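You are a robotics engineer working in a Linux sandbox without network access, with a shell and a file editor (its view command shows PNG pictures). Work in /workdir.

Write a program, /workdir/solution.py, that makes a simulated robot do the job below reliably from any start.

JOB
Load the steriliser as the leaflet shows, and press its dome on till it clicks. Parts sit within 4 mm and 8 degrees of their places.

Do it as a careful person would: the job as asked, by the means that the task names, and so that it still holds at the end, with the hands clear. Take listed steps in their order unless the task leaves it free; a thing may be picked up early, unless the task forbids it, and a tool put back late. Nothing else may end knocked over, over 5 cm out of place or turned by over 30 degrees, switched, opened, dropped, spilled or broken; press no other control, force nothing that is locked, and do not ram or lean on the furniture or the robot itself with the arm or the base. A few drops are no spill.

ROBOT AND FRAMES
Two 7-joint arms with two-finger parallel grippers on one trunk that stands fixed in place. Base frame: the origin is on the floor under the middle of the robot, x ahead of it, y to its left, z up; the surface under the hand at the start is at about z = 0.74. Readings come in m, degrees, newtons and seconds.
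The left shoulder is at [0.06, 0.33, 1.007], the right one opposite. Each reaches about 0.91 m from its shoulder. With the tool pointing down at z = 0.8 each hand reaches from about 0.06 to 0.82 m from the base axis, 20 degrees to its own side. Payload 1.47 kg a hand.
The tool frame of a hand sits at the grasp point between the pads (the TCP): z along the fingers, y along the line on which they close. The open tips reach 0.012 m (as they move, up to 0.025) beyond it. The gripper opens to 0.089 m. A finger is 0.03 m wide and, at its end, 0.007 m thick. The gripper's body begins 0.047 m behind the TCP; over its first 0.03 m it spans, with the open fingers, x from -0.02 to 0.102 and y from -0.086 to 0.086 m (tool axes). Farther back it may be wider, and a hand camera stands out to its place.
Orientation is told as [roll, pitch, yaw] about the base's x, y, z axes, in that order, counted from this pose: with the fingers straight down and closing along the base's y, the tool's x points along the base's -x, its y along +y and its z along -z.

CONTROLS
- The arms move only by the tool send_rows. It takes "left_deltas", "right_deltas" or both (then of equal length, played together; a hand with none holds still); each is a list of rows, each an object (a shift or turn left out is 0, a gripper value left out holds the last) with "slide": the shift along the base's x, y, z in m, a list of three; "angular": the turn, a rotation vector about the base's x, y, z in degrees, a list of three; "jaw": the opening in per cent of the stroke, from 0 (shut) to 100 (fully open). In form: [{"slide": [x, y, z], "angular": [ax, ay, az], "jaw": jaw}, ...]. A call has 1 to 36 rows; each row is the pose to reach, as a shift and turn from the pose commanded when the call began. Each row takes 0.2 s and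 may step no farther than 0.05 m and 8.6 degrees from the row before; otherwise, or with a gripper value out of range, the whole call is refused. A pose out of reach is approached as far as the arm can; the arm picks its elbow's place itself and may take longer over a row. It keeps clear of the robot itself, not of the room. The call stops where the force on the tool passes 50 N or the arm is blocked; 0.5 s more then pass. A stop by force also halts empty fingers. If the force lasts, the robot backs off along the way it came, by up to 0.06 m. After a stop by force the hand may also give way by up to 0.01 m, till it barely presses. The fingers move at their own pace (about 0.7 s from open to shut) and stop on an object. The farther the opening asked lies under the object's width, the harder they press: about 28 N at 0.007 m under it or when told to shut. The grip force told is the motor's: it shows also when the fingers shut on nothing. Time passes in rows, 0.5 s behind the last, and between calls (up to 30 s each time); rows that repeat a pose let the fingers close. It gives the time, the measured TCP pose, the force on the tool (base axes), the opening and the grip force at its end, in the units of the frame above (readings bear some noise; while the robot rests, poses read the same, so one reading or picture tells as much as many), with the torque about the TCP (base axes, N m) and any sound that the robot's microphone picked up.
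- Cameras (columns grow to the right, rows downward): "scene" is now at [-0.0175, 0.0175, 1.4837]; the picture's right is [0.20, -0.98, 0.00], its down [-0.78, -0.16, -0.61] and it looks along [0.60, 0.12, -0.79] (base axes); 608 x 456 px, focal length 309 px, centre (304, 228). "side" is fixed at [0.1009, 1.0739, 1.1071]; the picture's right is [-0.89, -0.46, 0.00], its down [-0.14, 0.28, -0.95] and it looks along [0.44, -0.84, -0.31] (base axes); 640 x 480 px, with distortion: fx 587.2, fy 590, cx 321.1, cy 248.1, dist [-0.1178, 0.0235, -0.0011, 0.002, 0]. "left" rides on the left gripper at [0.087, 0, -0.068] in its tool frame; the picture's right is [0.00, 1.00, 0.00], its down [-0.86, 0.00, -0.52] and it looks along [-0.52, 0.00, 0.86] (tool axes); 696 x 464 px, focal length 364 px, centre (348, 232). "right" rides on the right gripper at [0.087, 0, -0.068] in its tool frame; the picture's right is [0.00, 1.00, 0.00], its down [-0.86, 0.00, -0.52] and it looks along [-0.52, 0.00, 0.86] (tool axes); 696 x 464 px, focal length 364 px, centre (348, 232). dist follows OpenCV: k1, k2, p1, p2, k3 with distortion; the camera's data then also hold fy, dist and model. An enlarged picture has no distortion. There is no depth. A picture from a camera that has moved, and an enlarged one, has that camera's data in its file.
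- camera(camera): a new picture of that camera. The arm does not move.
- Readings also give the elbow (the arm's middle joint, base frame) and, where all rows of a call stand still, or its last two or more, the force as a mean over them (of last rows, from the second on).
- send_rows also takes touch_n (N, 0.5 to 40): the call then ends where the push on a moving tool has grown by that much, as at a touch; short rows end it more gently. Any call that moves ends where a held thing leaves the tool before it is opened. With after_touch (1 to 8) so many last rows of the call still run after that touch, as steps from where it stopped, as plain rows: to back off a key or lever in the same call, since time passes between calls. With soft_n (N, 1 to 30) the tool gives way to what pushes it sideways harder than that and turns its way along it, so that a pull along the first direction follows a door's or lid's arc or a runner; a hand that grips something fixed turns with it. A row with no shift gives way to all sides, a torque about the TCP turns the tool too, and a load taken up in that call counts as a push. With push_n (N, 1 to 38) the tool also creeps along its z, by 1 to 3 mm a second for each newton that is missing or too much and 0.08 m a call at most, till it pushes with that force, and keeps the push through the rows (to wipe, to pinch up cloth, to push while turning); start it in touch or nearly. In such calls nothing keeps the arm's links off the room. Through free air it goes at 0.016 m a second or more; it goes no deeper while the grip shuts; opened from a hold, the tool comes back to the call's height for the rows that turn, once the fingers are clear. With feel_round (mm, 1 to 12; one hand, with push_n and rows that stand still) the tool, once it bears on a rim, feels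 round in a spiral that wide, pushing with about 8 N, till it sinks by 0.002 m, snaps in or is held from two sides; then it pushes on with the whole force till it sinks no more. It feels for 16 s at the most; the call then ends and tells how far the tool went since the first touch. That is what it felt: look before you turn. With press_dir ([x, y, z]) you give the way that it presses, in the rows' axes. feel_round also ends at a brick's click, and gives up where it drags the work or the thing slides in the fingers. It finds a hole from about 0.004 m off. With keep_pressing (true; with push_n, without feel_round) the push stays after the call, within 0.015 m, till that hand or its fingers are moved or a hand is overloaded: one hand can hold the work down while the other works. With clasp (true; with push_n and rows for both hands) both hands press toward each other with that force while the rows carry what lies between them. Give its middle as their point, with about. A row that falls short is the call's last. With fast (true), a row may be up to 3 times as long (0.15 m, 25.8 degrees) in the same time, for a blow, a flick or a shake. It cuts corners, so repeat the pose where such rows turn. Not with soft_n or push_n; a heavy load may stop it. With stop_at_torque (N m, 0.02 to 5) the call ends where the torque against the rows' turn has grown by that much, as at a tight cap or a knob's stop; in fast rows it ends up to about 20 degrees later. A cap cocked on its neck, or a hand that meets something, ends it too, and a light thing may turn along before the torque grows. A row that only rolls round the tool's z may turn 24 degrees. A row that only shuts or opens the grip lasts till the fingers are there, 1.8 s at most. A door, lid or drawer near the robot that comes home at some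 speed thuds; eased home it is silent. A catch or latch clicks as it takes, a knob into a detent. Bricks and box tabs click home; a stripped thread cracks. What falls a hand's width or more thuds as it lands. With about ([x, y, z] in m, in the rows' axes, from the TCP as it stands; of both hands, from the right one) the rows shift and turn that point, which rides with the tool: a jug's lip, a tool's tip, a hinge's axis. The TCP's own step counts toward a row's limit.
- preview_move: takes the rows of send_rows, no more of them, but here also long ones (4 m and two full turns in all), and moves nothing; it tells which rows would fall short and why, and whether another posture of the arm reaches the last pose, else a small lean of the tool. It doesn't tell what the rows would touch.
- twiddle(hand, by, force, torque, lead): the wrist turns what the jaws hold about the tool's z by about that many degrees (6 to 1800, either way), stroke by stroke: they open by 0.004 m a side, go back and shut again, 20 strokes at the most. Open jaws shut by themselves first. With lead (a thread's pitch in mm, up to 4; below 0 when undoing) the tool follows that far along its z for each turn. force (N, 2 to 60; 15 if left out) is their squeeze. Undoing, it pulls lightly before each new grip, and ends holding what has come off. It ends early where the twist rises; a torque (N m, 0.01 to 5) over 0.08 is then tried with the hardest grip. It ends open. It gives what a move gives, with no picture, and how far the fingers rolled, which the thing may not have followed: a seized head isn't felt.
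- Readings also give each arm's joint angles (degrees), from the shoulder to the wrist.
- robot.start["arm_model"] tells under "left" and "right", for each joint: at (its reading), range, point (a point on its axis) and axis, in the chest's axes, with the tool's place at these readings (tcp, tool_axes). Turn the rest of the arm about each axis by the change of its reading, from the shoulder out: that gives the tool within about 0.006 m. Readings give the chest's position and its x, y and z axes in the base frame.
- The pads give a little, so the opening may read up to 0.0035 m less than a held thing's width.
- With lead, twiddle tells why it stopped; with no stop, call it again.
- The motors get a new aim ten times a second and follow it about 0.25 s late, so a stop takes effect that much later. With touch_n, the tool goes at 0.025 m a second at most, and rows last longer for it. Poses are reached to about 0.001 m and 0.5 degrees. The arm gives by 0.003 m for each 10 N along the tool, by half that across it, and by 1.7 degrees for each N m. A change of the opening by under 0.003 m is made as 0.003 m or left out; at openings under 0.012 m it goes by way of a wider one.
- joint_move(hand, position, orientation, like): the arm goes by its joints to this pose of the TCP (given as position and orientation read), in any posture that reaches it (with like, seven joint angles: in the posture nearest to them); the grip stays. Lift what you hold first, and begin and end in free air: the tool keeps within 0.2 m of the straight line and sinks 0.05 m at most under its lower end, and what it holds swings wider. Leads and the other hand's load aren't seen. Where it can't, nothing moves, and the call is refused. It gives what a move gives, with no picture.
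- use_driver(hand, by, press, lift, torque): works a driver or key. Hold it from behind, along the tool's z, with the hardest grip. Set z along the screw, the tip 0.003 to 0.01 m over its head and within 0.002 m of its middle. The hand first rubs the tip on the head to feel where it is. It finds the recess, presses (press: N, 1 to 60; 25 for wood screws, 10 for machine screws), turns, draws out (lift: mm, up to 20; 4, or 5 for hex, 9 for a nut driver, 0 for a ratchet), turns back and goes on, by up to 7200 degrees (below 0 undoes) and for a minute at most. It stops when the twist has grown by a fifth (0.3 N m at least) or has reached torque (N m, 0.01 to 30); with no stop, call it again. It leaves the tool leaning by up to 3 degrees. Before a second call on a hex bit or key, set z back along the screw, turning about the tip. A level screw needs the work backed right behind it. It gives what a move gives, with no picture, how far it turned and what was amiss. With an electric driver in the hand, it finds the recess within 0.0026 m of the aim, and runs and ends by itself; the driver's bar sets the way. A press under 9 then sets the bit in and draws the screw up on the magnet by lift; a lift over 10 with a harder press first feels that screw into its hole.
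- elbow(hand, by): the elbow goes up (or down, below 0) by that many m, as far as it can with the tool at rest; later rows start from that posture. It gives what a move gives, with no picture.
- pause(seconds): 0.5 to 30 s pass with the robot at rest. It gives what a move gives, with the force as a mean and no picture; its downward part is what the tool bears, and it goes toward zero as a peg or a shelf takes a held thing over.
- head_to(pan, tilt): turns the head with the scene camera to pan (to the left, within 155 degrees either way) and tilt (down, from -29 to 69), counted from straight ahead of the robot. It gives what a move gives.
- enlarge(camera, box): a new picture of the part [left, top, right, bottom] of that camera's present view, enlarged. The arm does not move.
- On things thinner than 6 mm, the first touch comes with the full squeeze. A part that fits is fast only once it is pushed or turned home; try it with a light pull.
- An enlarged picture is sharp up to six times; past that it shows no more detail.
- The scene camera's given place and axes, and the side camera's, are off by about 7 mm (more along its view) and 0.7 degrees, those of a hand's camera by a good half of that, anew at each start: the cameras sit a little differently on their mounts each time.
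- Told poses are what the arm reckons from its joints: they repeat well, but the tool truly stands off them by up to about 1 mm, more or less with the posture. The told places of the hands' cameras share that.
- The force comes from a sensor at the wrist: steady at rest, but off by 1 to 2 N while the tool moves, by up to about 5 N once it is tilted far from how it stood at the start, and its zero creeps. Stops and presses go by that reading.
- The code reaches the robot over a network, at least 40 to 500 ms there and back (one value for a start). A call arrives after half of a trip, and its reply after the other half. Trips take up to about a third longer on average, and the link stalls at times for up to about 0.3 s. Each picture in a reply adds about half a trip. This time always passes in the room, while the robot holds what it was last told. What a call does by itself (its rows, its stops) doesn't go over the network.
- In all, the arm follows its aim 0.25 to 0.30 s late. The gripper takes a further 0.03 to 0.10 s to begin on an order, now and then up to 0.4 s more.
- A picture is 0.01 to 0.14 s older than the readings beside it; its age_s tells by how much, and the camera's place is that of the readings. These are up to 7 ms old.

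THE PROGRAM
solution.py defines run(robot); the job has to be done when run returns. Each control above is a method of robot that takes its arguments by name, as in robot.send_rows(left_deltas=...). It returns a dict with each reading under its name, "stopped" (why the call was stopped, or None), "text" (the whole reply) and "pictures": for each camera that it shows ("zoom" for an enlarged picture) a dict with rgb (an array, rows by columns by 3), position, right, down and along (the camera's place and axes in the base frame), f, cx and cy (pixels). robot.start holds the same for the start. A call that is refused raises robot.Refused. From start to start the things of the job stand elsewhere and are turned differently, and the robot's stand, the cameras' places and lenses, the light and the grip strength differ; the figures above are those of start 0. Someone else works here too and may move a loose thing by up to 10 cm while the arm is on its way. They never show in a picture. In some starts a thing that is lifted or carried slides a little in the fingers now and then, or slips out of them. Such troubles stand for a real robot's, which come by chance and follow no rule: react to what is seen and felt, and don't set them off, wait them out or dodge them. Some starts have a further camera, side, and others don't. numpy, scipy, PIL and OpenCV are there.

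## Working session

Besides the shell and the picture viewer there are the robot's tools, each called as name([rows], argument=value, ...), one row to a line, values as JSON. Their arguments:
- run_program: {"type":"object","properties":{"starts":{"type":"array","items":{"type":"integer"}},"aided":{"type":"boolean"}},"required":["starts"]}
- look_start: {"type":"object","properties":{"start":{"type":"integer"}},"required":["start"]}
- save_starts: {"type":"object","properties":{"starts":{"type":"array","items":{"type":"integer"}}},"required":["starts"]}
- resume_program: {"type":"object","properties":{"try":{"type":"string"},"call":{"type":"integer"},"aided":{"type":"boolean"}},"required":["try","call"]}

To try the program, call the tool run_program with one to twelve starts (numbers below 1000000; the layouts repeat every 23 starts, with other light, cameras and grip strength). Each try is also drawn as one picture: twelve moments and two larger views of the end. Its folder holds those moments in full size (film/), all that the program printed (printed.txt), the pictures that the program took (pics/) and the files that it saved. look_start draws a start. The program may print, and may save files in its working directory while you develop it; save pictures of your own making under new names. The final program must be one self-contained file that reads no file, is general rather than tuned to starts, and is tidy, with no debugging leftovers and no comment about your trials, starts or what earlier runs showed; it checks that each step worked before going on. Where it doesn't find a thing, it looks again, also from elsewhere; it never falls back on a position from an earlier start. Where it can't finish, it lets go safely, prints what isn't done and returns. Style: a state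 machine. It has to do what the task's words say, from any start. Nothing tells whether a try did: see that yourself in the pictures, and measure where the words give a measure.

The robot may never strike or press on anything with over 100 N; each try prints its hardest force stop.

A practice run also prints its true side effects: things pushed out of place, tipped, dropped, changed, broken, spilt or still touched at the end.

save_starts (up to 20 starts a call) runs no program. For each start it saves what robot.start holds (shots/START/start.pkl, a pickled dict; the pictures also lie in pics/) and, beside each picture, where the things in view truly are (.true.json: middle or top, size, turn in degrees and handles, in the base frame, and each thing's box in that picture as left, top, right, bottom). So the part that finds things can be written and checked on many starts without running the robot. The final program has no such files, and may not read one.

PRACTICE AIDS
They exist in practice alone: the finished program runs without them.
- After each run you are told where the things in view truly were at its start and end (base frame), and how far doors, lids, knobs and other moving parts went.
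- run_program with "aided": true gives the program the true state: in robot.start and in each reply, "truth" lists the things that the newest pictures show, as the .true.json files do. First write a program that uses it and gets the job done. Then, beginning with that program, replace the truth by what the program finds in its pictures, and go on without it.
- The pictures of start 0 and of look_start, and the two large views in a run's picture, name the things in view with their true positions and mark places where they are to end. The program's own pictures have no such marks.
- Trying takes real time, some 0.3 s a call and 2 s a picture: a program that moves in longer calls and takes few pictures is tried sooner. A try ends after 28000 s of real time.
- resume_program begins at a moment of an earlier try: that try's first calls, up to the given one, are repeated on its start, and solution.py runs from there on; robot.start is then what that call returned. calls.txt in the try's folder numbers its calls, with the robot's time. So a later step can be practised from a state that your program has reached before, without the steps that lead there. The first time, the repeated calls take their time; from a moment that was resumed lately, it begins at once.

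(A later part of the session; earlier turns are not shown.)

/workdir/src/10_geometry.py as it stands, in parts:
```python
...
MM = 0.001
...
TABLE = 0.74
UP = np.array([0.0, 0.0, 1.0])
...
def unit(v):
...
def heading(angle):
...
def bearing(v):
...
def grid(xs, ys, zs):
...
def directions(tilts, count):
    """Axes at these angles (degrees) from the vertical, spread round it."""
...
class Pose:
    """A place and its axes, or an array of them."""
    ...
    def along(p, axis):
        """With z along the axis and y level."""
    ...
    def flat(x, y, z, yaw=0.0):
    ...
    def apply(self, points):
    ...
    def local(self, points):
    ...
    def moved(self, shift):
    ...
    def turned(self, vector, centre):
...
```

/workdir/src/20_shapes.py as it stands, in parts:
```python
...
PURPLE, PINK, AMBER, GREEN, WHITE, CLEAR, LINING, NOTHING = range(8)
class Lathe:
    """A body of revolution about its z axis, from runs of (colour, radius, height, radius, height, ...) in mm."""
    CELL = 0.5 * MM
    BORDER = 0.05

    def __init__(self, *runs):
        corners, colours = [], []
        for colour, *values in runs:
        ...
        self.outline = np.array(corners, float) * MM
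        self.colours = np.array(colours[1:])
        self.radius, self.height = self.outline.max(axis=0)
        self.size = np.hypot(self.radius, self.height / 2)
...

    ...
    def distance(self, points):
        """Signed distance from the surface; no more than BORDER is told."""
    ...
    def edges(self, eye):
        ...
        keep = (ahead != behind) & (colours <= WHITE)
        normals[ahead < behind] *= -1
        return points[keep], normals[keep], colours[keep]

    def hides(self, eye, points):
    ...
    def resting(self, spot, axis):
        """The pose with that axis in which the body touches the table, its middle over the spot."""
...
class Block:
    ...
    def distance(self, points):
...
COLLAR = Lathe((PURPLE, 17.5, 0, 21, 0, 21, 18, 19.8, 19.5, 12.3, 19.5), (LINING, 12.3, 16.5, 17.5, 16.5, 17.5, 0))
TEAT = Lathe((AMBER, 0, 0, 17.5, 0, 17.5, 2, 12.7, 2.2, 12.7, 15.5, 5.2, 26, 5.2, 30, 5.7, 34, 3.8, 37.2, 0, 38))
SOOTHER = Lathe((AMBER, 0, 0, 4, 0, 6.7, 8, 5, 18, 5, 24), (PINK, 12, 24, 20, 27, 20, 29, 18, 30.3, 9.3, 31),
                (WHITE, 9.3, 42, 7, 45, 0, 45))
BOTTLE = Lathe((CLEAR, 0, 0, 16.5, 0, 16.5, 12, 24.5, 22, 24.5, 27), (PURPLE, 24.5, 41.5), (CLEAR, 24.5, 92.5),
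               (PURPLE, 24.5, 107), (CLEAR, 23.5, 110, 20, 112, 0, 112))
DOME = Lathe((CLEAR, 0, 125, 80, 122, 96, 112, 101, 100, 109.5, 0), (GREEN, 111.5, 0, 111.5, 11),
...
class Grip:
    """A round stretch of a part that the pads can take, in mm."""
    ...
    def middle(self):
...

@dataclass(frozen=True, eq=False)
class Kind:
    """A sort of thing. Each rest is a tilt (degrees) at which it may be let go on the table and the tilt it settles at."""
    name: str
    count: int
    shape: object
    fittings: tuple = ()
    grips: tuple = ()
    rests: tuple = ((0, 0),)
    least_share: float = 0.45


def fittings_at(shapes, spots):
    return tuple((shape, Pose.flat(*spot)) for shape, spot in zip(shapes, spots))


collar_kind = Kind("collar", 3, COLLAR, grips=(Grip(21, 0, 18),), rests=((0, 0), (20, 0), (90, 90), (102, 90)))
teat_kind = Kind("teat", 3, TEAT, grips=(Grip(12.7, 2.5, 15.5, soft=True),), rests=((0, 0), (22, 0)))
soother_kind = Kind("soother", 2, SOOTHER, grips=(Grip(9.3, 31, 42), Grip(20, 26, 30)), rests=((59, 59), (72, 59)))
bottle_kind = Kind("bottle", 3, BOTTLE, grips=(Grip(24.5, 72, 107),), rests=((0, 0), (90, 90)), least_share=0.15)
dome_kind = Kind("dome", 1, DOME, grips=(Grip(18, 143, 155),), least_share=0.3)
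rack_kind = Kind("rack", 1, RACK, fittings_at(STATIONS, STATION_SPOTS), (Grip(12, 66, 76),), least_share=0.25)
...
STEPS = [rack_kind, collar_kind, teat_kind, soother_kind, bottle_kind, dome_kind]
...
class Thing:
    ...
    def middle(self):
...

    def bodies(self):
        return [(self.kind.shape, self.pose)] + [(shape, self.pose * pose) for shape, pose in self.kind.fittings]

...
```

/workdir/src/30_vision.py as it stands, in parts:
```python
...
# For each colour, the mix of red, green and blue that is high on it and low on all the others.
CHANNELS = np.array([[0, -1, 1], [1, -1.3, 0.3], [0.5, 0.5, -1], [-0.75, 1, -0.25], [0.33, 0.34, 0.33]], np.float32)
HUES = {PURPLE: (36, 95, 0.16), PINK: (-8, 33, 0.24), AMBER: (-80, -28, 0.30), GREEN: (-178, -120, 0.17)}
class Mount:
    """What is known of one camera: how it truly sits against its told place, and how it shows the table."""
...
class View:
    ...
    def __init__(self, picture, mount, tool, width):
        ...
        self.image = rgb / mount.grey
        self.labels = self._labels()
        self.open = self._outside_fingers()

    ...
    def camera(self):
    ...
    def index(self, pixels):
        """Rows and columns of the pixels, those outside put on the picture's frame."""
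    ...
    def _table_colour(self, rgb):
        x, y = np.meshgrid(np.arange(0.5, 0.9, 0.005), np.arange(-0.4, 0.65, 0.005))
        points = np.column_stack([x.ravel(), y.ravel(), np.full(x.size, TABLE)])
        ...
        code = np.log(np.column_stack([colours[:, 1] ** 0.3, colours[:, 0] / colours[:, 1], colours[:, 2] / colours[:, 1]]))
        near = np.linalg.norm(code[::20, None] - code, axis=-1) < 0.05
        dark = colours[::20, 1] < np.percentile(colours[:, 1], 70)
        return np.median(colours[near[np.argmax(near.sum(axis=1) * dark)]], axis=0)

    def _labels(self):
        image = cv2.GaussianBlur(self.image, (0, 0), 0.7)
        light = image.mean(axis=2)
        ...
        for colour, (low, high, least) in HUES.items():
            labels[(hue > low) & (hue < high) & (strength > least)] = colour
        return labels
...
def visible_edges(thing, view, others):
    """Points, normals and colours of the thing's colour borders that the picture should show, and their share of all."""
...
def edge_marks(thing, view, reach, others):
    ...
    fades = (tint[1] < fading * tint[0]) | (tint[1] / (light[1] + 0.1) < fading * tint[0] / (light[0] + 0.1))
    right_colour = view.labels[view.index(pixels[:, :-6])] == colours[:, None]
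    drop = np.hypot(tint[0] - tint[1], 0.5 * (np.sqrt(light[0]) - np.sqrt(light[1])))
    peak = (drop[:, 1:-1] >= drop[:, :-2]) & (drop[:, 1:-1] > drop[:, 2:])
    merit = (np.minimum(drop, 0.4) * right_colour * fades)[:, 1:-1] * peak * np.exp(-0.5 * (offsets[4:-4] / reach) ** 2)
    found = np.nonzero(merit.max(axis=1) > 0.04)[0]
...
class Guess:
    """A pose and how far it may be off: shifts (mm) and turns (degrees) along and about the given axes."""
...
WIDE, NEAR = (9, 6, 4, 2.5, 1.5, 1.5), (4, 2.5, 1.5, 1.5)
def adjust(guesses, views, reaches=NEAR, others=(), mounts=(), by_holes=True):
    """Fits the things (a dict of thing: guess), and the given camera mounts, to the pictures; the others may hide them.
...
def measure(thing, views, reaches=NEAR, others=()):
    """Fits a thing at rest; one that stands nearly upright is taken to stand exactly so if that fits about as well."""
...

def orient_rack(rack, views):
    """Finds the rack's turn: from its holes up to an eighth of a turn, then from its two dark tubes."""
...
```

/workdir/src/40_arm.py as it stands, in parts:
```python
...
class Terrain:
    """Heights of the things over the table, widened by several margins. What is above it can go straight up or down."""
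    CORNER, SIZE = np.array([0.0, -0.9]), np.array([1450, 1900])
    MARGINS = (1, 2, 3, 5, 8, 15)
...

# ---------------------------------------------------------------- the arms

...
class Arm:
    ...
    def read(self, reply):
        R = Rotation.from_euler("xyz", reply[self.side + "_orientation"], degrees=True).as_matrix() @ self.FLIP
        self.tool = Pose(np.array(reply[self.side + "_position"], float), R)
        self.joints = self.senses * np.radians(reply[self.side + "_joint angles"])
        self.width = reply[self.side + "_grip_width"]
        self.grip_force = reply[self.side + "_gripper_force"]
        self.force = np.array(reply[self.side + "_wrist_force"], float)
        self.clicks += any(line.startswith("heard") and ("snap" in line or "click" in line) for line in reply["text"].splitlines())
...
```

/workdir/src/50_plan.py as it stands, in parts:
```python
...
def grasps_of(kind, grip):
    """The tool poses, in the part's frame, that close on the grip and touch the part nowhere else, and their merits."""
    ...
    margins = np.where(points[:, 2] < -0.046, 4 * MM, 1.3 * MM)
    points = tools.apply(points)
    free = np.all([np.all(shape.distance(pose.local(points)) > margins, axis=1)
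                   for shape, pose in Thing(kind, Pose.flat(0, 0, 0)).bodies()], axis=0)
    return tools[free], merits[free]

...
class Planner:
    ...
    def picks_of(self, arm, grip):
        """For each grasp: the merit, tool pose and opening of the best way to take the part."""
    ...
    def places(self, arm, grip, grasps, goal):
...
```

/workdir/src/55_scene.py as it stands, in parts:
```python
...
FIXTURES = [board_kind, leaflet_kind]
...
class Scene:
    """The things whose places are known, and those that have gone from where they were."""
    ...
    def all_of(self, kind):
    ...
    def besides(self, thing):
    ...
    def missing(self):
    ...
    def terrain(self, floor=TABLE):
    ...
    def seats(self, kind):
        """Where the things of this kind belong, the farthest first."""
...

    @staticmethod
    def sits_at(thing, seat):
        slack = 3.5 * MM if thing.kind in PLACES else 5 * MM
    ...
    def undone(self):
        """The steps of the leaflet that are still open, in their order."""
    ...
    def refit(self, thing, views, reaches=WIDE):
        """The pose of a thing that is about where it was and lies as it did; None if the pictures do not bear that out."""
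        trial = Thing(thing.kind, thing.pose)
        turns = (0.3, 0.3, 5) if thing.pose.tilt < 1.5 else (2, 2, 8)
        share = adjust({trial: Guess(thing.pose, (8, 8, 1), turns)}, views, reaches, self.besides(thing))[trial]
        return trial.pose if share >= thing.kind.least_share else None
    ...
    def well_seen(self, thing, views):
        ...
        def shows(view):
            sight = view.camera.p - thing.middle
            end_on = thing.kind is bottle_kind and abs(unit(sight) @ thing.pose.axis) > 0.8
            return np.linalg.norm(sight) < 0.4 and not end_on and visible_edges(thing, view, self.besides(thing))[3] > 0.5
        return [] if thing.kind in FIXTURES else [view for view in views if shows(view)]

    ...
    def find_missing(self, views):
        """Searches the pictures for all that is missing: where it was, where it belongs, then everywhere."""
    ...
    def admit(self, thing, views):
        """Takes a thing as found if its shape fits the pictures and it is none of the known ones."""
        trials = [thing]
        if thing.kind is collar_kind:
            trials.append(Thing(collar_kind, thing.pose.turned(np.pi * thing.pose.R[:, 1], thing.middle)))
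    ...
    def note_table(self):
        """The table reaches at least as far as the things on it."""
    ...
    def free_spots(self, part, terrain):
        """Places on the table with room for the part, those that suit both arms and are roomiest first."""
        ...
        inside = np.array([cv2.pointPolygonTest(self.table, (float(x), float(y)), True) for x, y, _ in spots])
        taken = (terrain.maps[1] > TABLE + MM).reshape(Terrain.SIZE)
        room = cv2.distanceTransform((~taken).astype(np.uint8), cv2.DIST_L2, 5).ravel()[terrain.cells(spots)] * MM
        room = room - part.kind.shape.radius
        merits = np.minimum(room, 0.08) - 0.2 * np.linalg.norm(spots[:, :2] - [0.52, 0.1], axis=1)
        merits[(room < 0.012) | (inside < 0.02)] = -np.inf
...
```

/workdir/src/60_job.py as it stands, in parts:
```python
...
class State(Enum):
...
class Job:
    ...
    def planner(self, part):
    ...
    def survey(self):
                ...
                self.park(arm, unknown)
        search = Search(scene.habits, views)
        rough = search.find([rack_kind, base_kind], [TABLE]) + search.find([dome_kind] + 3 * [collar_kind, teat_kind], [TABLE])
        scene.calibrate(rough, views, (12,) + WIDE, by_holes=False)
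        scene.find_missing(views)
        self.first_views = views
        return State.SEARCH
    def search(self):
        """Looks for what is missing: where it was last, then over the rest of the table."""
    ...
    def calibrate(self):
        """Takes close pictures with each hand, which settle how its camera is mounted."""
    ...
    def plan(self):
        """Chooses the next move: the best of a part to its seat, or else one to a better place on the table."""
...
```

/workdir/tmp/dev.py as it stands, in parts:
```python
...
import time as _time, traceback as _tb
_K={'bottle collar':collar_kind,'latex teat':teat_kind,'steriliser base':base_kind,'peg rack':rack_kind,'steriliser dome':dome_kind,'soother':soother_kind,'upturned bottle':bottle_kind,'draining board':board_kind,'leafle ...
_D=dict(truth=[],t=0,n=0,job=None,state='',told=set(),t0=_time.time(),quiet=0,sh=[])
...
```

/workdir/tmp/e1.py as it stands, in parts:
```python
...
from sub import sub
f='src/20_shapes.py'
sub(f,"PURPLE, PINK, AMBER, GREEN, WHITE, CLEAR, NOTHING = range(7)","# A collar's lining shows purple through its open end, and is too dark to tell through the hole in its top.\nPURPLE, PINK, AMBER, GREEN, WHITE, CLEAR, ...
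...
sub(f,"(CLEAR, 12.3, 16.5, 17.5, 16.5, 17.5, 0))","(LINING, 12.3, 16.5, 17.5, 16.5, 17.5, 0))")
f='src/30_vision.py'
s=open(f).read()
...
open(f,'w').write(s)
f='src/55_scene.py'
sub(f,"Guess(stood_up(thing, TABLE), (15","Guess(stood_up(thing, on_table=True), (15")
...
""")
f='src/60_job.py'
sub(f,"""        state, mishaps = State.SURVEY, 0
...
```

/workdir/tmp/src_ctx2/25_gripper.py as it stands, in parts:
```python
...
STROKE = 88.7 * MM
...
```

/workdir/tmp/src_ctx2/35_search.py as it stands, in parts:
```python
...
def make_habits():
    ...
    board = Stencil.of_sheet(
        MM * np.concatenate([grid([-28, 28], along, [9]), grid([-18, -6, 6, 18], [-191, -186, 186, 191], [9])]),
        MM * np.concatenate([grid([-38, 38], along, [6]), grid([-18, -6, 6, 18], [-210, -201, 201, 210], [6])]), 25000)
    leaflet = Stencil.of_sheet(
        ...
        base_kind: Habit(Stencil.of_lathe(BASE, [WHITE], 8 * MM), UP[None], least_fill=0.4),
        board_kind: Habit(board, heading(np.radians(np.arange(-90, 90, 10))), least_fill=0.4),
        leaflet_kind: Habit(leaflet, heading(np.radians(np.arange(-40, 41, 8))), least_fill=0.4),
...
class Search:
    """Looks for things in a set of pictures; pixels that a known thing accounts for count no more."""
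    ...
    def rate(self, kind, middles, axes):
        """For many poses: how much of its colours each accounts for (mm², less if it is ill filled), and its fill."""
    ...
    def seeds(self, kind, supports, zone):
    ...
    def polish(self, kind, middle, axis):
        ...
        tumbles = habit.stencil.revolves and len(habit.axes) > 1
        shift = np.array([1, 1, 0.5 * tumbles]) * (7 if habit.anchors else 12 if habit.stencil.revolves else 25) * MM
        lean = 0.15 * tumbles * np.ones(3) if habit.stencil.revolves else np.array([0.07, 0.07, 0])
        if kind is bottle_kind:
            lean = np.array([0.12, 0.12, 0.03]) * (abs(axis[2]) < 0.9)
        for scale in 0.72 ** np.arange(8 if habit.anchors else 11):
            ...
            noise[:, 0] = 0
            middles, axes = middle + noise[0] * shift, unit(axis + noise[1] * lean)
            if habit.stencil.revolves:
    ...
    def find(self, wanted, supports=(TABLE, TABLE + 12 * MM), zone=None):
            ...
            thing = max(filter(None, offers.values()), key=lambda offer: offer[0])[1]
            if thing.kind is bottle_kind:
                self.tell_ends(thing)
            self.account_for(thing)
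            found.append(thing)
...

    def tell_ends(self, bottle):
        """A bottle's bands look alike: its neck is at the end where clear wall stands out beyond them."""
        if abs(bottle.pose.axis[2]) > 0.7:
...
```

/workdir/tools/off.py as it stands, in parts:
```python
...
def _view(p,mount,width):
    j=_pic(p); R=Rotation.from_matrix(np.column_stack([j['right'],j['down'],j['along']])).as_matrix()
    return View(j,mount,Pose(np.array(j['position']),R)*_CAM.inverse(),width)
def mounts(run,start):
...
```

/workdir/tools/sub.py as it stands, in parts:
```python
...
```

```bash
cd /workdir && cat > tmp/e2.py <<'EOF'
import sys; sys.path.insert(0,'tools')
from sub import sub
f='src/20_shapes.py'
sub(f,'''in mm."""
    CELL = 0.5 * MM
    BORDER = 0.05

    def __init__(self, *runs):
''','''in mm.

    A glassy one is known by its clear outline and the rim of its mouth as well as by its colours.
    """
    CELL = 0.5 * MM
    BORDER = 0.05

    def __init__(self, *runs, glassy=False):
''')
sub(f,"        self.colours = np.array(colours[1:])\n","        self.colours, self.glassy = np.array(colours[1:]), glassy\n")
sub(f,'''        normals[ahead < behind] *= -1
        return points[keep], normals[keep], colours[keep]
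''','''        clear = self.glassy & (((ahead == NOTHING) != (behind == NOTHING)) | (points[:, 2] == 0))
        normals[ahead < behind] *= -1
        return (np.concatenate([points[keep], points[clear]]), np.concatenate([normals[keep], normals[clear]]),
                np.concatenate([colours[keep], np.full(clear.sum(), CLEAR)]))
''')
sub(f,"(CLEAR, 23.5, 110, 20, 112, 0, 112))","(CLEAR, 23.5, 110, 20, 112, 0, 112), glassy=True)")
f='src/30_vision.py'
sub(f,"[-0.75, 1, -0.25], [0.33, 0.34, 0.33]], np.float32)","[-0.75, 1, -0.25], [0.33, 0.34, 0.33], [0, 0, 0]])")
sub(f,"        self.labels = self._labels()\n","        self.labels, self.hints = self._labels(1.0), self._labels(0.65)\n")
sub(f,'''    def _labels(self):
''','''    def _labels(self, strictness):
''')
sub(f,"(strength > least)]","(strength > strictness * least)]")
sub(f,'''    right_colour = view.labels[view.index(pixels[:, :-6])] == colours[:, None]
    drop = np.hypot(tint[0] - tint[1], 0.5 * (np.sqrt(light[0]) - np.sqrt(light[1])))
''','''    likely = fades & (view.hints[view.index(pixels[:, :-6])] == colours[:, None])
    drop = np.hypot(tint[0] - tint[1], 0.5 * (np.sqrt(light[0]) - np.sqrt(light[1])))
    clear = colours == CLEAR
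    drop[clear] = 0.6 * (np.linalg.norm(sides[0] - sides[1], axis=-1) / (light.mean(axis=0) + 0.5))[clear]
    likely[clear] = True
''')
sub(f,"(np.minimum(drop, 0.4) * right_colour * fades)","(np.minimum(drop, 0.4) * likely)")
EOF
python3 tmp/e2.py; cat > tmp/truth16.py <<'EOF'
# standing bottles at the start of run 16 (x,y,z); lying: (x,y,yaw)
STAND={0:[(.425,.428,.806),(.37,.337,.796)],1:[(.545,.497,.796),(.334,.292,.796),(.398,.01,.796)],3:[(.555,.515,.796),(.461,.158,.796),(.554,.293,.806)],
4:[(.515,.351,.796),(.652,.64,.796)],5:[(.498,.527,.806),(.41,.554,.796),(.646,.389,.796)],7:[(.525,.46,.806),(.525,.378,.806),(.5,.042,.796)],8:[(.501,.554,.806),(.481,.285,.796)],
9:[(.478,.419,.796),(.476,.498,.796)],10:[(.426,.327,.806),(.48,.518,.796),(.371,.166,.796)],11:[(.584,.417,.796),(.459,.332,.796)],12:[(.522,.639,.796),(.426,.606,.796),(.475,.346,.806)]}
LIE={0:(.414,.637,-180),4:(.675,.386,-84),8:(.654,.348,90),9:(.503,.343,-81),11:(.596,.628,124),6:(.604,.49,96)}
SEAT={1:[(.705,.023),(.573,.068),(.661,.113)],3:[(.811,.041),(.727,-.008),(.763,.128)],6:[(.72,.13),(.585,.17),(.633,.083)],7:[(.711,.052),(.685,.147),(.781,.173)],9:[(.669,.174),(.695,.08),(.574,.147)],10:[(.687,.055),(.67,.152),(.59,.036)]}
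EOF
cat > tmp/a.py <<'EOF'
exec(open('tools/off.py').read()); exec(open('tmp/truth16.py').read())
B=bottle_kind; sc=Scene.__new__(Scene); sc.things=[]
def log(s): return [l for l in open(folder(16,s)+'/printed.txt')]
def fit(t,vs): 
    u=Thing(B,t.pose); sh=adjust({u:Guess(t.pose,(8,8,1),(.3,.3,5) if t.pose.tilt<2 else (2,2,8))},vs,WIDE)[u]; return sh,np.linalg.norm(u.middle-t.middle)*1000
R={k:[] for k in('hover','absent','seat','seat_absent','seat3','seat3_absent')}
for s,bs in STAND.items():
    L=log(s); seen=set()
    for i,l in enumerate(L):
        if m:=re.match(r'MOVE #\d+ t\d+ \w+ bottle at \[(.*?)\] T0',l):
            p=np.array(m[1].split(),float); b=min(bs,key=lambda b:np.linalg.norm(p-b)); c=re.search(r'fit#(\d+)',L[i+2])
            if np.linalg.norm(p-b)>.01 or not c or (b,L[i].split('att')[1][:5]) in seen or len(seen)>5: continue
            seen.add((b,L[i].split('att')[1][:5])); v=V(16,s,int(c[1]),.062); t=at(B,b); R['hover'].append(fit(t,[v]))
            R['absent'].append(fit(Thing(B,t.pose.moved(unit(v.tool.R[:,0]*[1,1,0])*.06)),[v]))
for s,bs in SEAT.items():
    L=log(s); ins=[int(re.search(r'#(\d+)',l)[1]) for l in L if l.startswith('INSPECT')]
    for n,key in((ins[4],''),(ins[3],'_absent')):
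        vs=[V(16,s,c) for c in [c for c in cams(16,s) if c>n][:3]]
        for b in bs:
            t=at(B,[*b,.818]); R['seat3'+key].append(fit(t,vs)); R['seat'+key]+=[fit(t,[v]) for v in vs]
for k,r in R.items():
    r=np.array(r); print(k,len(r),'share',np.percentile(r[:,0],[0,10,50,90,100]).round(2),'err',np.percentile(r[:,1],[50,90,100]).round(1))
for s,(x,y,yaw) in LIE.items():
    vs=[V(16,s,c) for c in list(cams(16,s))[:8]]; t=at(B,[x,y,.7645],heading(np.radians(yaw+90.)))
    out=[]
    for u in (t,at(B,[x,y,.7645],-t.pose.axis)):
        f=Thing(B,u.pose.turned(np.pi*UP,u.pose.apply(.067*UP))); out+=[round(measure(Thing(B,u.pose),vs,WIDE[1:]),2),round(measure(f,vs,WIDE[1:]),2)]
    print(s,out)
EOF
python3 tmp/a.py
```

```text
Traceback (most recent call last):
  File "/workdir/tmp/a.py", line 11, in <module>
    p=np.array(m[1].split(),float); b=min(bs,key=lambda b:np.linalg.norm(p-b)); c=re.search(r'fit#(\d+)',L[i+2])
ValueError: could not convert string to float: '0.764]'
```

```bash
cd /workdir && sed -i 's/bottle at \\\[(\.\*?)\\\] T0/bottle at \\[([^]]*)\\] T0/' tmp/a.py && python3 tmp/a.py
```

```text
hover 31 share [0.52 0.55 0.62 0.76 0.8 ] err [0.9 1.3 1.5]
absent 31 share [0.03 0.03 0.09 0.2  0.25] err [ 5.3  9.5 12.6]
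seat 54 share [0.38 0.51 0.62 0.74 0.87] err [1.2 2.2 3.4]
seat_absent 54 share [0.07 0.12 0.18 0.24 0.5 ] err [3.7 6.  7.5]
seat3 18 share [0.48 0.57 0.63 0.67 0.69] err [1.2 1.9 3.2]
seat3_absent 18 share [0.13 0.14 0.15 0.21 0.22] err [2.3 3.9 4. ]
0 [np.float64(0.3), np.float64(0.22), np.float64(0.84), np.float64(0.76)]
4 [np.float64(0.8), np.float64(0.64), np.float64(0.31), np.float64(0.27)]
8 [np.float64(0.3), np.float64(0.27), np.float64(0.57), np.float64(0.46)]
9 [np.float64(0.75), np.float64(0.58), np.float64(0.28), np.float64(0.23)]
11 [np.float64(0.25), np.float64(0.2), np.float64(0.58), np.float64(0.44)]
6 [np.float64(0.28), np.float64(0.18), np.float64(0.57), np.float64(0.43)]
```

```bash
cd /workdir && cat > tmp/e3.py <<'EOF'
import sys; sys.path.insert(0,'tools')
from sub import sub
f='src/20_shapes.py'
s=open(f).read()
a=s.index('@dataclass(frozen=True, eq=False)\nclass Kind'); b=s.index('def fittings_at')
s=s[:a]+'''@dataclass(frozen=True, eq=False)
class Kind:
    """A sort of thing.

    grips: where it may be taken; spare grips serve only to shift it on the table.
    rests: tilts (degrees) at which it may be let go on the table, each with the tilt it settles at.
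    pivot: the height (mm) about which it looks much the same upside down.
    least_share: the share of its marks that pictures must bear out for it to count as seen.
    """
    name: str
    count: int
    shape: object
    fittings: tuple = ()
    grips: tuple = ()
    spare_grips: tuple = ()
    rests: tuple = ((0, 0),)
    pivot: float = None
    least_share: float = 0.45


'''+s[b:]
a=s.index('collar_kind = Kind'); b=s.index('dome_kind = Kind')
s=s[:a]+'''collar_kind = Kind("collar", 3, COLLAR, grips=(Grip(21, 0, 18),), rests=((0, 0), (20, 0), (90, 90), (102, 90)), pivot=9.75)
teat_kind = Kind("teat", 3, TEAT, grips=(Grip(12.7, 2.5, 15.5, soft=True),), rests=((0, 0), (22, 0)))
soother_kind = Kind("soother", 2, SOOTHER, grips=(Grip(9.3, 31, 42), Grip(20, 26, 30)),
                    rests=((59, 59), (72, 59), (129, 129), (115, 129)), pivot=28)
bottle_kind = Kind("bottle", 3, BOTTLE, grips=(Grip(24.5, 72, 107),), spare_grips=(Grip(24.5, 27, 62), Grip(16.5, 0, 12)),
                   rests=((0, 0), (90, 90)), pivot=67, least_share=0.35)
'''+s[b:]
open(f,'w').write(s)
sub(f,'''    def bodies(self):''','''    def lookalikes(self):
        """A copy of this thing, and one turned end for end if it could be mistaken for that."""
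        poses = [self.pose]
        if self.kind.pivot:
            poses.append(self.pose.turned(np.pi * Pose.along(UP, self.pose.axis).R[:, 1], self.pose.apply(self.kind.pivot * MM * UP)))
        return [Thing(self.kind, pose) for pose in poses]

    def bodies(self):''')
f='src/30_vision.py'
sub(f,'''def orient_rack(''','''def identify(thing, views, others, doubt=1.0):
    """The thing as measured, or turned end for end if that fits better by the factor; None if neither fits."""
    trials = thing.lookalikes()
    shares = np.array([measure(trial, views, WIDE[1:], others) for trial in trials])
    best = np.argmax(shares / doubt ** np.arange(len(shares)))
    return trials[best] if shares[best] > thing.kind.least_share else None


def orient_rack(''')
f='src/35_search.py'
s=open(f).read(); s=s[:s.index('\n    def tell_ends')]; open(f,'w').write(s)
sub(f,'''            if thing.kind is bottle_kind:
                self.tell_ends(thing)
''','')
f='src/55_scene.py'
s=open(f).read()
a=s.index("        trials = [thing]\n"); b=s.index("    @staticmethod\n    def calibrate")
s=s[:a]+'''        thing = thing if thing.kind in FIXTURES else identify(thing, views, self.things)
        if thing and all(np.linalg.norm(thing.middle - other.middle) > 0.015 for other in self.all_of(thing.kind)):
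            self.things.append(thing)

    def first_sight(self, views):
        """Finds the plainest things, from them roughly how the cameras sit, and then all things."""
        search = Search(self.habits, views)
        rough = search.find([rack_kind, base_kind], [TABLE]) + search.find([dome_kind] + 3 * [collar_kind, teat_kind], [TABLE])
        self.calibrate(rough, views, (12,) + WIDE, by_holes=False)
        self.find_missing(views)

'''+s[b:]
open(f,'w').write(s)
sub(f,'''                trial = Thing(thing.kind, thing.pose)
                if measure(trial, views, WIDE[1:], self.besides(thing)) < thing.kind.least_share:
''','''                trial = identify(thing, views, self.besides(thing), doubt=1.3)
                if not trial:
''')
sub(f,'''            sight = view.camera.p - thing.middle
            end_on = thing.kind is bottle_kind and abs(unit(sight) @ thing.pose.axis) > 0.8
            return np.linalg.norm(sight) < 0.4 and not end_on and visible_edges(thing, view, self.besides(thing))[3] > 0.5
''','''            return np.linalg.norm(view.camera.p - thing.middle) < 0.4 and visible_edges(thing, view, self.besides(thing))[3] > 0.5
''')
f='src/60_job.py'
sub(f,'''        search = Search(scene.habits, views)
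        rough = search.find([rack_kind, base_kind], [TABLE]) + search.find([dome_kind] + 3 * [collar_kind, teat_kind], [TABLE])
        scene.calibrate(rough, views, (12,) + WIDE, by_holes=False)
        scene.find_missing(views)
''','''        scene.first_sight(views)
''')
EOF
python3 tmp/e3.py; cat > tmp/b.py <<'EOF'
exec(open('tools/off.py').read())
sc=Scene(); ims=[]
for s in (8,9):
    vs=[V(16,s,c) for c in list(cams(16,s))[:8]]
    sc.things=[]; t0=time.time(); sc.find_missing(vs); print(s,round(time.time()-t0,1),[k.name for k in sc.missing()],[(t.kind.name,t.middle.round(3),round(t.pose.tilt)) for t in sc.things if t.kind in(board_kind,bottle_kind,soother_kind)])
    known=[t for t in sc.things if t.kind not in FIXTURES]; S=Search(sc.habits,vs,known)
    tr={8:(.536,.414,2),9:(.389,.323,1)}[s]
    print(S.rate(board_kind,np.array([[tr[0],tr[1],.745]]),heading(np.radians([tr[2]*1.]))), S.best_of(board_kind,*S.seeds(board_kind,[TABLE],None)))
    for k in (0,5,6,7):
        v=vs[k]; im=draw(v); im[v.labels==WHITE,0]=0; im[~S.free[k]]//=3; ims.append(cv2.resize(im,None,fx=.55,fy=.55))
sheet(ims,4)
EOF
python3 tmp/b.py | cut -c1-420 | grep -v '^  '
```

```text
8 21.9 [] [('soother', array([0.494, 0.216, 0.763]), 0), ('soother', array([0.491, 0.382, 0.762]), 0), ('bottle', array([0.481, 0.283, 0.796]), 0), ('bottle', array([0.653, 0.346, 0.764]), 90), ('bottle', array([0.5  , 0.552, 0.803]), 0), ('board', array([0.665, 0.362, 0.745]), 0)]
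(array([53907.96707836]), array([0.79998432])) (np.float64(9582.864351063972), Thing(kind=Kind(name='board', count=1, shape=<__main__.Block object at 0x7f92e9b5bb60>, fittings=((<__main__.Lathe object at 0x7f92e9b6af30>, Pose(p=array([ 0.   , -0.166,  0.   ]), R=array([[1., 0., 0.],
9 19.1 [] [('bottle', array([0.503, 0.343, 0.765]), 90), ('bottle', array([0.478, 0.419, 0.796]), 0), ('soother', array([0.346, 0.36 , 0.763]), 0), ('soother', array([0.346, 0.153, 0.763]), 0), ('bottle', array([0.476, 0.499, 0.796]), 0), ('board', array([0.39 , 0.324, 0.745]), 0)]
(array([50201.16910223]), array([0.92385585])) (np.float64(53048.68157339959), Thing(kind=Kind(name='board', count=1, shape=<__main__.Block object at 0x7f92e9b5bb60>, fittings=((<__main__.Lathe object at 0x7f92e9b6af30>, Pose(p=array([ 0.   , -0.166,  0.   ]), R=array([[1., 0., 0.],
```

View /workdir/tmp/m.png

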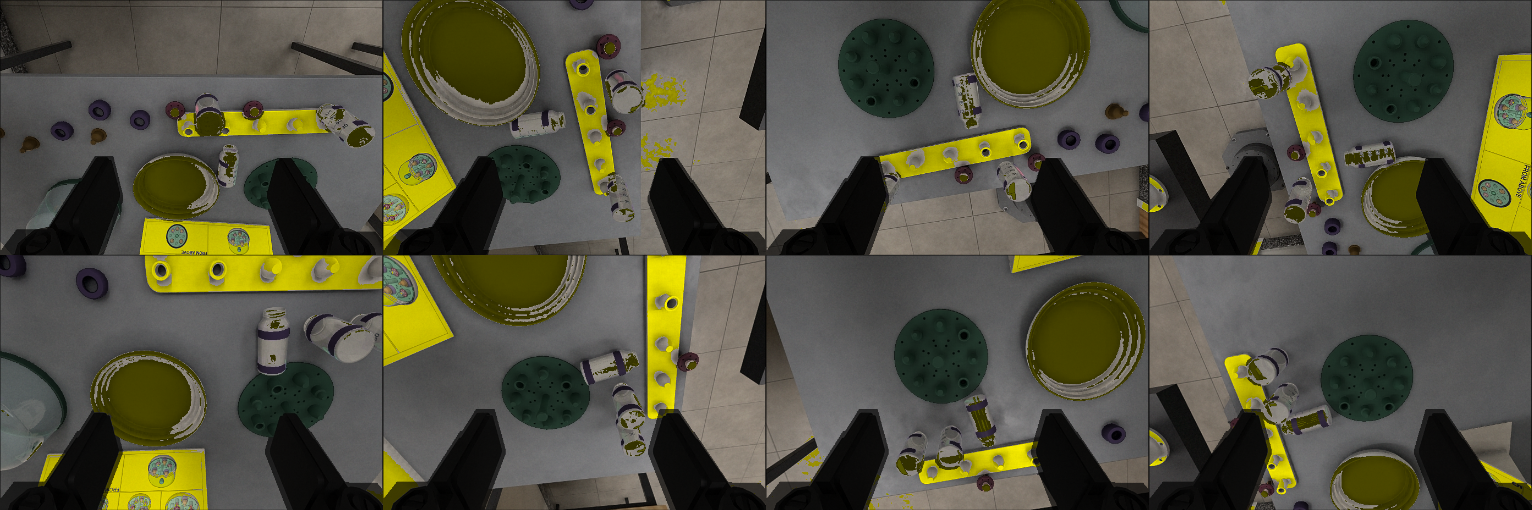

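```bash
cd /workdir && python3 - <<'EOF'
import sys; sys.path.insert(0,'tools')
from sub import sub
f='src/35_search.py'
sub(f,"grid([-28, 28], along, [9])","grid([-28, -12, 12, 28], along, [9])")
sub(f,"grid([-38, 38], along, [6])","grid([-50, -38, 38, 50], along, [6])")
sub(f,"np.arange(-90, 90, 10)","np.arange(-90, 90, 7.5)")
EOF
cat > tools/surv.py <<'EOF'
"""offline first_sight on the first 8 pictures of tries: surv.py RUN starts..."""
exec(open('/workdir/tools/off.py').read())
import tools_truth
run=int(sys.argv[1]); sc=Scene()
for s in map(int,sys.argv[2:]):
    M={h:Mount() for h in('left','right')}; sc.things=[]; t0=time.time()
    vs=[_view(p,M['left' if 'left' in p else 'right'],STROKE) for p in list(cams(run,s).values())[:8]]
    sc.first_sight(vs); T=tools_truth.load(s); out=[]
    for t in sc.things:
        c=[x for x in T if t.kind.name in x['name'].split()[-1]]
        if not c: continue
        x=min(c,key=lambda x:np.linalg.norm(x['centre']-t.middle)); e=(t.middle-x['centre'])*1000
        if t.kind in FIXTURES: e[2]=0
        if np.linalg.norm(e)>6 or abs(t.pose.tilt-x['tilt'])>6 and t.kind not in FIXTURES: out.append(f"{t.kind.name} e{e.round()} T{t.pose.tilt:.0f}/{x['tilt']}")
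    print(s,round(time.time()-t0),'missing',[k.name for k in sc.missing()],out,flush=True)
EOF
cat > tools/tools_truth.py <<'EOF'
import glob,json,numpy as np
def load(s):
    T=[]
    for f in glob.glob(f'/workdir/shots/{s%23}/pics/*.true.json'):
        j=json.load(open(f)); j=j if isinstance(j,list) else j.get('things',j.get('truth'))
        for x in j:
            if not any(x['name']==y['name'] and x['centre']==y['centre'] for y in T): T.append(x)
    return T
EOF
export OMP_NUM_THREADS=1 OPENBLAS_NUM_THREADS=1; (python3 tools/surv.py 16 0 1 3 4 5 6 > tmp/s1.txt 2>&1 & python3 tools/surv.py 16 7 8 9 10 11 12 > tmp/s2.txt 2>&1; wait); cat tmp/s1.txt tmp/s2.txt | cut -c1-250
```

```text
0 28 missing [] []
1 31 missing [] []
3 33 missing [] []
4 29 missing [] ['dome e[0. 0. 6.] T0/0']
5 31 missing [] []
6 30 missing [] []
7 31 missing [] []
8 32 missing [] []
9 28 missing [] ['board e[ 1. 36.  0.] T0/0']
10 31 missing [] []
11 30 missing ['bottle'] []
12 28 missing [] []
```

```bash
cd /workdir && python3 - <<'EOF'
import sys; sys.path.insert(0,'tools')
from sub import sub
f='src/35_search.py'
sub(f,'''        shift = np.array([1, 1, 0.5 * tumbles]) * (7 if habit.anchors else 12 if habit.stencil.revolves else 25) * MM
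        lean = 0.15 * tumbles * np.ones(3) if habit.stencil.revolves else np.array([0.07, 0.07, 0])
        if kind is bottle_kind:
''','''        shifts, lean = np.diag([1, 1, 0.5 * tumbles]) * (7 if habit.anchors else 12) * MM, 0.15 * tumbles
        if not habit.stencil.revolves:
            shifts, lean = np.array([12 * axis, 50 * np.cross(UP, axis), 0 * UP]) * MM, np.array([0.06, 0.06, 0])
        elif kind is bottle_kind:
''')
sub(f,"middle + noise[0] * shift,","middle + noise[0] @ shifts,")
f='src/30_vision.py'
sub(f,"np.arange(0.5, 0.9, 0.005), np.arange(-0.4, 0.65, 0.005)","np.arange(0.5, 0.9, 0.01), np.arange(-0.4, 0.65, 0.01)")
sub(f,"code[::20, None]","code[::10, None]"); sub(f,"colours[::20, 1]","colours[::10, 1]")
f='src/40_arm.py'
s=open(f).read()
a=s.index('    CORNER, SIZE'); b=s.index('# ---------------------------------------------------------------- the arms')
s=s[:a]+'''    CORNER, SIZE = np.array([0.15, -0.78]), np.array([1150, 1680])
    MARGINS = (1, 2, 3, 5, 8, 15)
    LEVEL = 0.1 * MM

    def __init__(self, things, floor=TABLE):
        heights = np.full(self.SIZE, floor / self.LEVEL, np.int16)
        for thing in things:
            for shape, pose in thing.bodies():
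                points = pose.apply(shape.skin)
                np.maximum.at(heights.ravel(), self.cells(points), (points[:, 2] / self.LEVEL).astype(np.int16))
        heights = cv2.morphologyEx(heights, cv2.MORPH_CLOSE, np.ones((3, 3), np.uint8))
        self.maps = {}
        for margin, growth in zip(self.MARGINS, np.diff(self.MARGINS, prepend=0)):
            heights = cv2.dilate(heights, cv2.getStructuringElement(cv2.MORPH_ELLIPSE, (2 * growth + 1,) * 2))
            self.maps[margin] = heights.ravel()

    def cells(self, points):
        rows, columns = (np.clip(((points[..., k] - self.CORNER[k]) / MM).astype(int), 0, self.SIZE[k] - 1) for k in (0, 1))
        return rows * self.SIZE[1] + columns

    def gap(self, points, margin=15, cells=None):
        """How far each set of points is above what lies within the margin (mm) of it."""
        heights = self.maps[margin][self.cells(points) if cells is None else cells]
        return np.min(points[..., 2] - self.LEVEL * heights, axis=-1)

    def clearance(self, points):
        """The room (mm) round each set of points; room below counts for more than room to the side."""
        cells = self.cells(points)
        return np.max([np.minimum(margin, 1.6 / MM * self.gap(points, margin, cells)) for margin in self.MARGINS[:-1]], axis=0)

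    def room_at(self, spots):
        """How far these spots on the table are from the nearest thing."""
        clear = (self.LEVEL * self.maps[1] < TABLE + MM).reshape(self.SIZE)
        return MM * cv2.distanceTransform(clear.astype(np.uint8), cv2.DIST_L2, 5).ravel()[self.cells(spots)]


'''+s[b:]
open(f,'w').write(s)
f='src/55_scene.py'
sub(f,'''        taken = (terrain.maps[1] > TABLE + MM).reshape(Terrain.SIZE)
        room = cv2.distanceTransform((~taken).astype(np.uint8), cv2.DIST_L2, 5).ravel()[terrain.cells(spots)] * MM
        room = room - part.kind.shape.radius
''','''        room = terrain.room_at(spots) - part.kind.shape.radius
''')
f='src/50_plan.py'
sub(f,'''    points = tools.apply(points)
    free = np.all([np.all(shape.distance(pose.local(points)) > margins, axis=1)
                   for shape, pose in Thing(kind, Pose.flat(0, 0, 0)).bodies()], axis=0)
''','''    bodies = Thing(kind, Pose.flat(0, 0, 0)).bodies()
    free = np.array([all(np.all(shape.distance(pose.local(tool.apply(points))) > margins) for shape, pose in bodies)
                     for tool in tools])
''')
EOF
cat > tools/plan.py <<'EOF'
"""offline planning helpers"""
exec(open('/workdir/tools/off.py').read())
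import tools_truth,resource
class Fake:
    start={f'{h}_{k}':v for h in('left','right') for k,v in {'orientation':[0,0,0],'position':[.4,0,1],'joint angles':[0]*7,'grip_width':.0887,'gripper_force':0,'wrist_force':[0,0,0],'wrist_torque':[0,0,0]}.items()}|{'text':''}
    Refused=Exception
KN={'bottle collar':collar_kind,'latex teat':teat_kind,'steriliser base':base_kind,'peg rack':rack_kind,'steriliser dome':dome_kind,'soother':soother_kind,'upturned bottle':bottle_kind,'draining board':board_kind,'leaflet':leaflet_kind}
job=Job(Fake())
def layout(s):
    sc=job.scene; sc.things=[]; sc.lost=[]
    for x in tools_truth.load(s):
        k=KN.get(x['name']); c=np.array(x['centre']); y=np.radians(x['yaw'])
        if k is board_kind: sc.things.append(Thing(k,Pose.flat(c[0],c[1],TABLE,y+np.pi/2)))
        elif k is leaflet_kind: sc.things.append(Thing(k,Pose.flat(0,0,TABLE,y+np.pi/2))); t=sc.things[-1]; t.pose=t.pose.moved((c-t.middle)*[1,1,0])
        elif k is rack_kind: sc.things.append(Thing(k,Pose.flat(c[0],c[1],TABLE,y)))
        elif k:
            tl=np.radians(x['tilt']); sc.things.append(at(k,c,np.sin(tl)*heading(y-np.pi/2)+np.cos(tl)*UP))
    sc.note_table(); job.step=None; job.move=None; return sc
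def seat_all(sc,upto,but=(),yaw=None):
    for k in STEPS[:STEPS.index(upto)+1]:
        for t,seat in zip([t for t in sc.all_of(k) if t not in but],sc.seats(k)):
            t.pose=Pose.flat(*seat.p,np.radians(yaw) if yaw is not None else bearing(t.pose.R[:,0])-.35) if k is rack_kind else seat
def describe(m):
    return f"{m.arm.side[0]} {m.part.kind.name} T{m.part.pose.tilt:.0f}->T{m.goal.tilt:.0f}{' R'+str(m.goal.p[:2].round(2)) if m.rest else ''} m{m.merit:.0f} r{m.grip.radius}/{m.grip.low}"
def chain(n=5,verbose=True):
    out=[]; kind=job.scene.undone()[0]
    for _ in range(n):
        job.step=None; t0=time.time()
        if not job.scene.undone() or job.scene.undone()[0] is not kind: break
        if job.plan() is not State.APPROACH: out.append(f'FAIL({time.time()-t0:.0f}s)'); break
        m=job.move; out.append(describe(m)+f' ({time.time()-t0:.0f}s)'); m.part.pose=m.rest or m.goal
    return out
EOF
cat > tmp/c.py <<'EOF'
exec(open('tools/plan.py').read())
for k in range(0,8,2):
    sc=layout(5); t=sc.all_of(teat_kind)[0]; seat_all(sc,teat_kind,[t],-118)
    t.pose=TEAT.resting(np.array([.576,.002,TABLE]),directions([110],8)[k]); print(k,chain())
sc=layout(8); t=[t for t in sc.all_of(bottle_kind) if t.pose.tilt>45][0]; print(t.pose.axis); seat_all(sc,bottle_kind,[t],-97); print(chain())
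print(resource.getrusage(0).ru_maxrss/1e3)
EOF
python3 tmp/c.py; tools/log.sh 5 | grep FOUND | cut -c1-200
```

```text
    FOUND ['teat e[0.3 0.4 -0.2] T109/108[0.576 0.002 0.751]'] MISSING []Traceback (most recent call last):
  File "/workdir/tmp/c.py", line 1, in <module>
    exec(open('tools/plan.py').read())
    ~~~~^^^^^^^^^^^^^^^^^^^^^^^^^^^^^^
  File "<string>", line 3, in <module>
ModuleNotFoundError: No module named 'tools_truth'
```

```bash
cd /workdir && sed -i '2i import sys; sys.path.insert(0,"/workdir/tools")' tools/plan.py && python3 tmp/c.py
```

```text
0 ['FAIL(1s)']
2 ['FAIL(0s)']
4 ['FAIL(0s)']
6 ['FAIL(0s)']
[1.00000000e+00 0.00000000e+00 2.22044605e-16]
['FAIL(2s)']
193.632
```

```bash
cd /workdir && cat > tmp/c.py <<'EOF'
exec(open('tools/plan.py').read())
sc=layout(5); t=sc.all_of(teat_kind)[0]; seat_all(sc,teat_kind,[t],-118)
g=teat_kind.grips[0]; G,H=grasps_of(teat_kind,g); lean=np.degrees(np.arctan2(G.R[:,2,0],-G.R[:,2,2])).round()
print(dict(zip(*[x.tolist() for x in np.unique(lean,return_counts=True)])))
for k in (0,2,4):
    t.pose=TEAT.resting(np.array([.576,.002,TABLE]),directions([108],8)[k]); P=job.planner(t)
    for arm in job.arms:
        m=np.array([p[0] for p in P.picks_of(arm,g)]); print(k,arm.side,{int(l):round(float(m[lean==l].max())) for l in np.unique(lean) if np.isfinite(m[lean==l].max())})
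spots=sc.free_spots(t,P.without); print(np.round(spots,2)[:,:2].tolist())
for goal,rest in list(P.rests(spots[:1]))[:5]:
    m=P.places(job.left,g,G,goal)[0]; print(round(goal.tilt),{int(l):round(float(m[lean==l].max())) for l in np.unique(lean) if np.isfinite(m[lean==l].max())})
EOF
python3 tmp/c.py
```

```text
{-100.0: 7, -90.0: 8, -80.0: 8, -70.0: 3, -60.0: 2, -50.0: 2, -40.0: 4, -30.0: 6, -20.0: 12, -10.0: 22, 0.0: 27, 10.0: 22, 20.0: 12, 30.0: 6, 40.0: 4, 50.0: 2, 60.0: 2, 70.0: 3, 80.0: 8, 90.0: 8, 100.0: 7}
0 left {-100: -8, -90: -11, 90: -11, 100: -7}
0 right {-100: -8, -90: -11, 90: -11, 100: -7}
2 left {-100: -7, -90: -9, 90: -10, 100: -7}
2 right {-100: -7, -90: -10, 90: -9, 100: -7}
4 left {-100: -7, -90: -10, 90: -11, 100: -7}
4 right {-100: -7, -90: -10, 90: -11, 100: -7}
[[0.49, 0.06], [0.53, 0.0], [0.46, -0.01], [0.52, -0.07], [0.6, -0.01], [0.47, -0.12], [0.53, -0.16], [0.45, 0.12]]
0 {-40: -4, -30: -3, -20: -3, -10: -2, 0: -2, 10: -2, 20: -3, 30: -3, 40: -4, 50: -5, 60: -6}
22 {-60: -5, -50: -4, -40: -3, -30: -3, -20: -3, -10: -3, 0: -3, 10: -2, 20: -2, 30: -2, 40: -3, 50: -4, 60: -5, 70: -5, 80: -7}
22 {-60: -4, -50: -3, -40: -3, -30: -2, -20: -2, -10: -3, 0: -3, 10: -2, 20: -2, 30: -2, 40: -3, 50: -3, 60: -4, 70: -5, 80: -6}
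22 {-60: -4, -50: -3, -40: -3, -30: -2, -20: -2, -10: -2, 0: -3, 10: -3, 20: -3, 30: -3, 40: -3, 50: -3, 60: -4, 70: -5, 80: -6}
22 {-60: -4, -50: -3, -40: -2, -30: -2, -20: -2, -10: -2, 0: -3, 10: -3, 20: -3, 30: -3, 40: -4, 50: -5, 60: -5, 70: -6}
```

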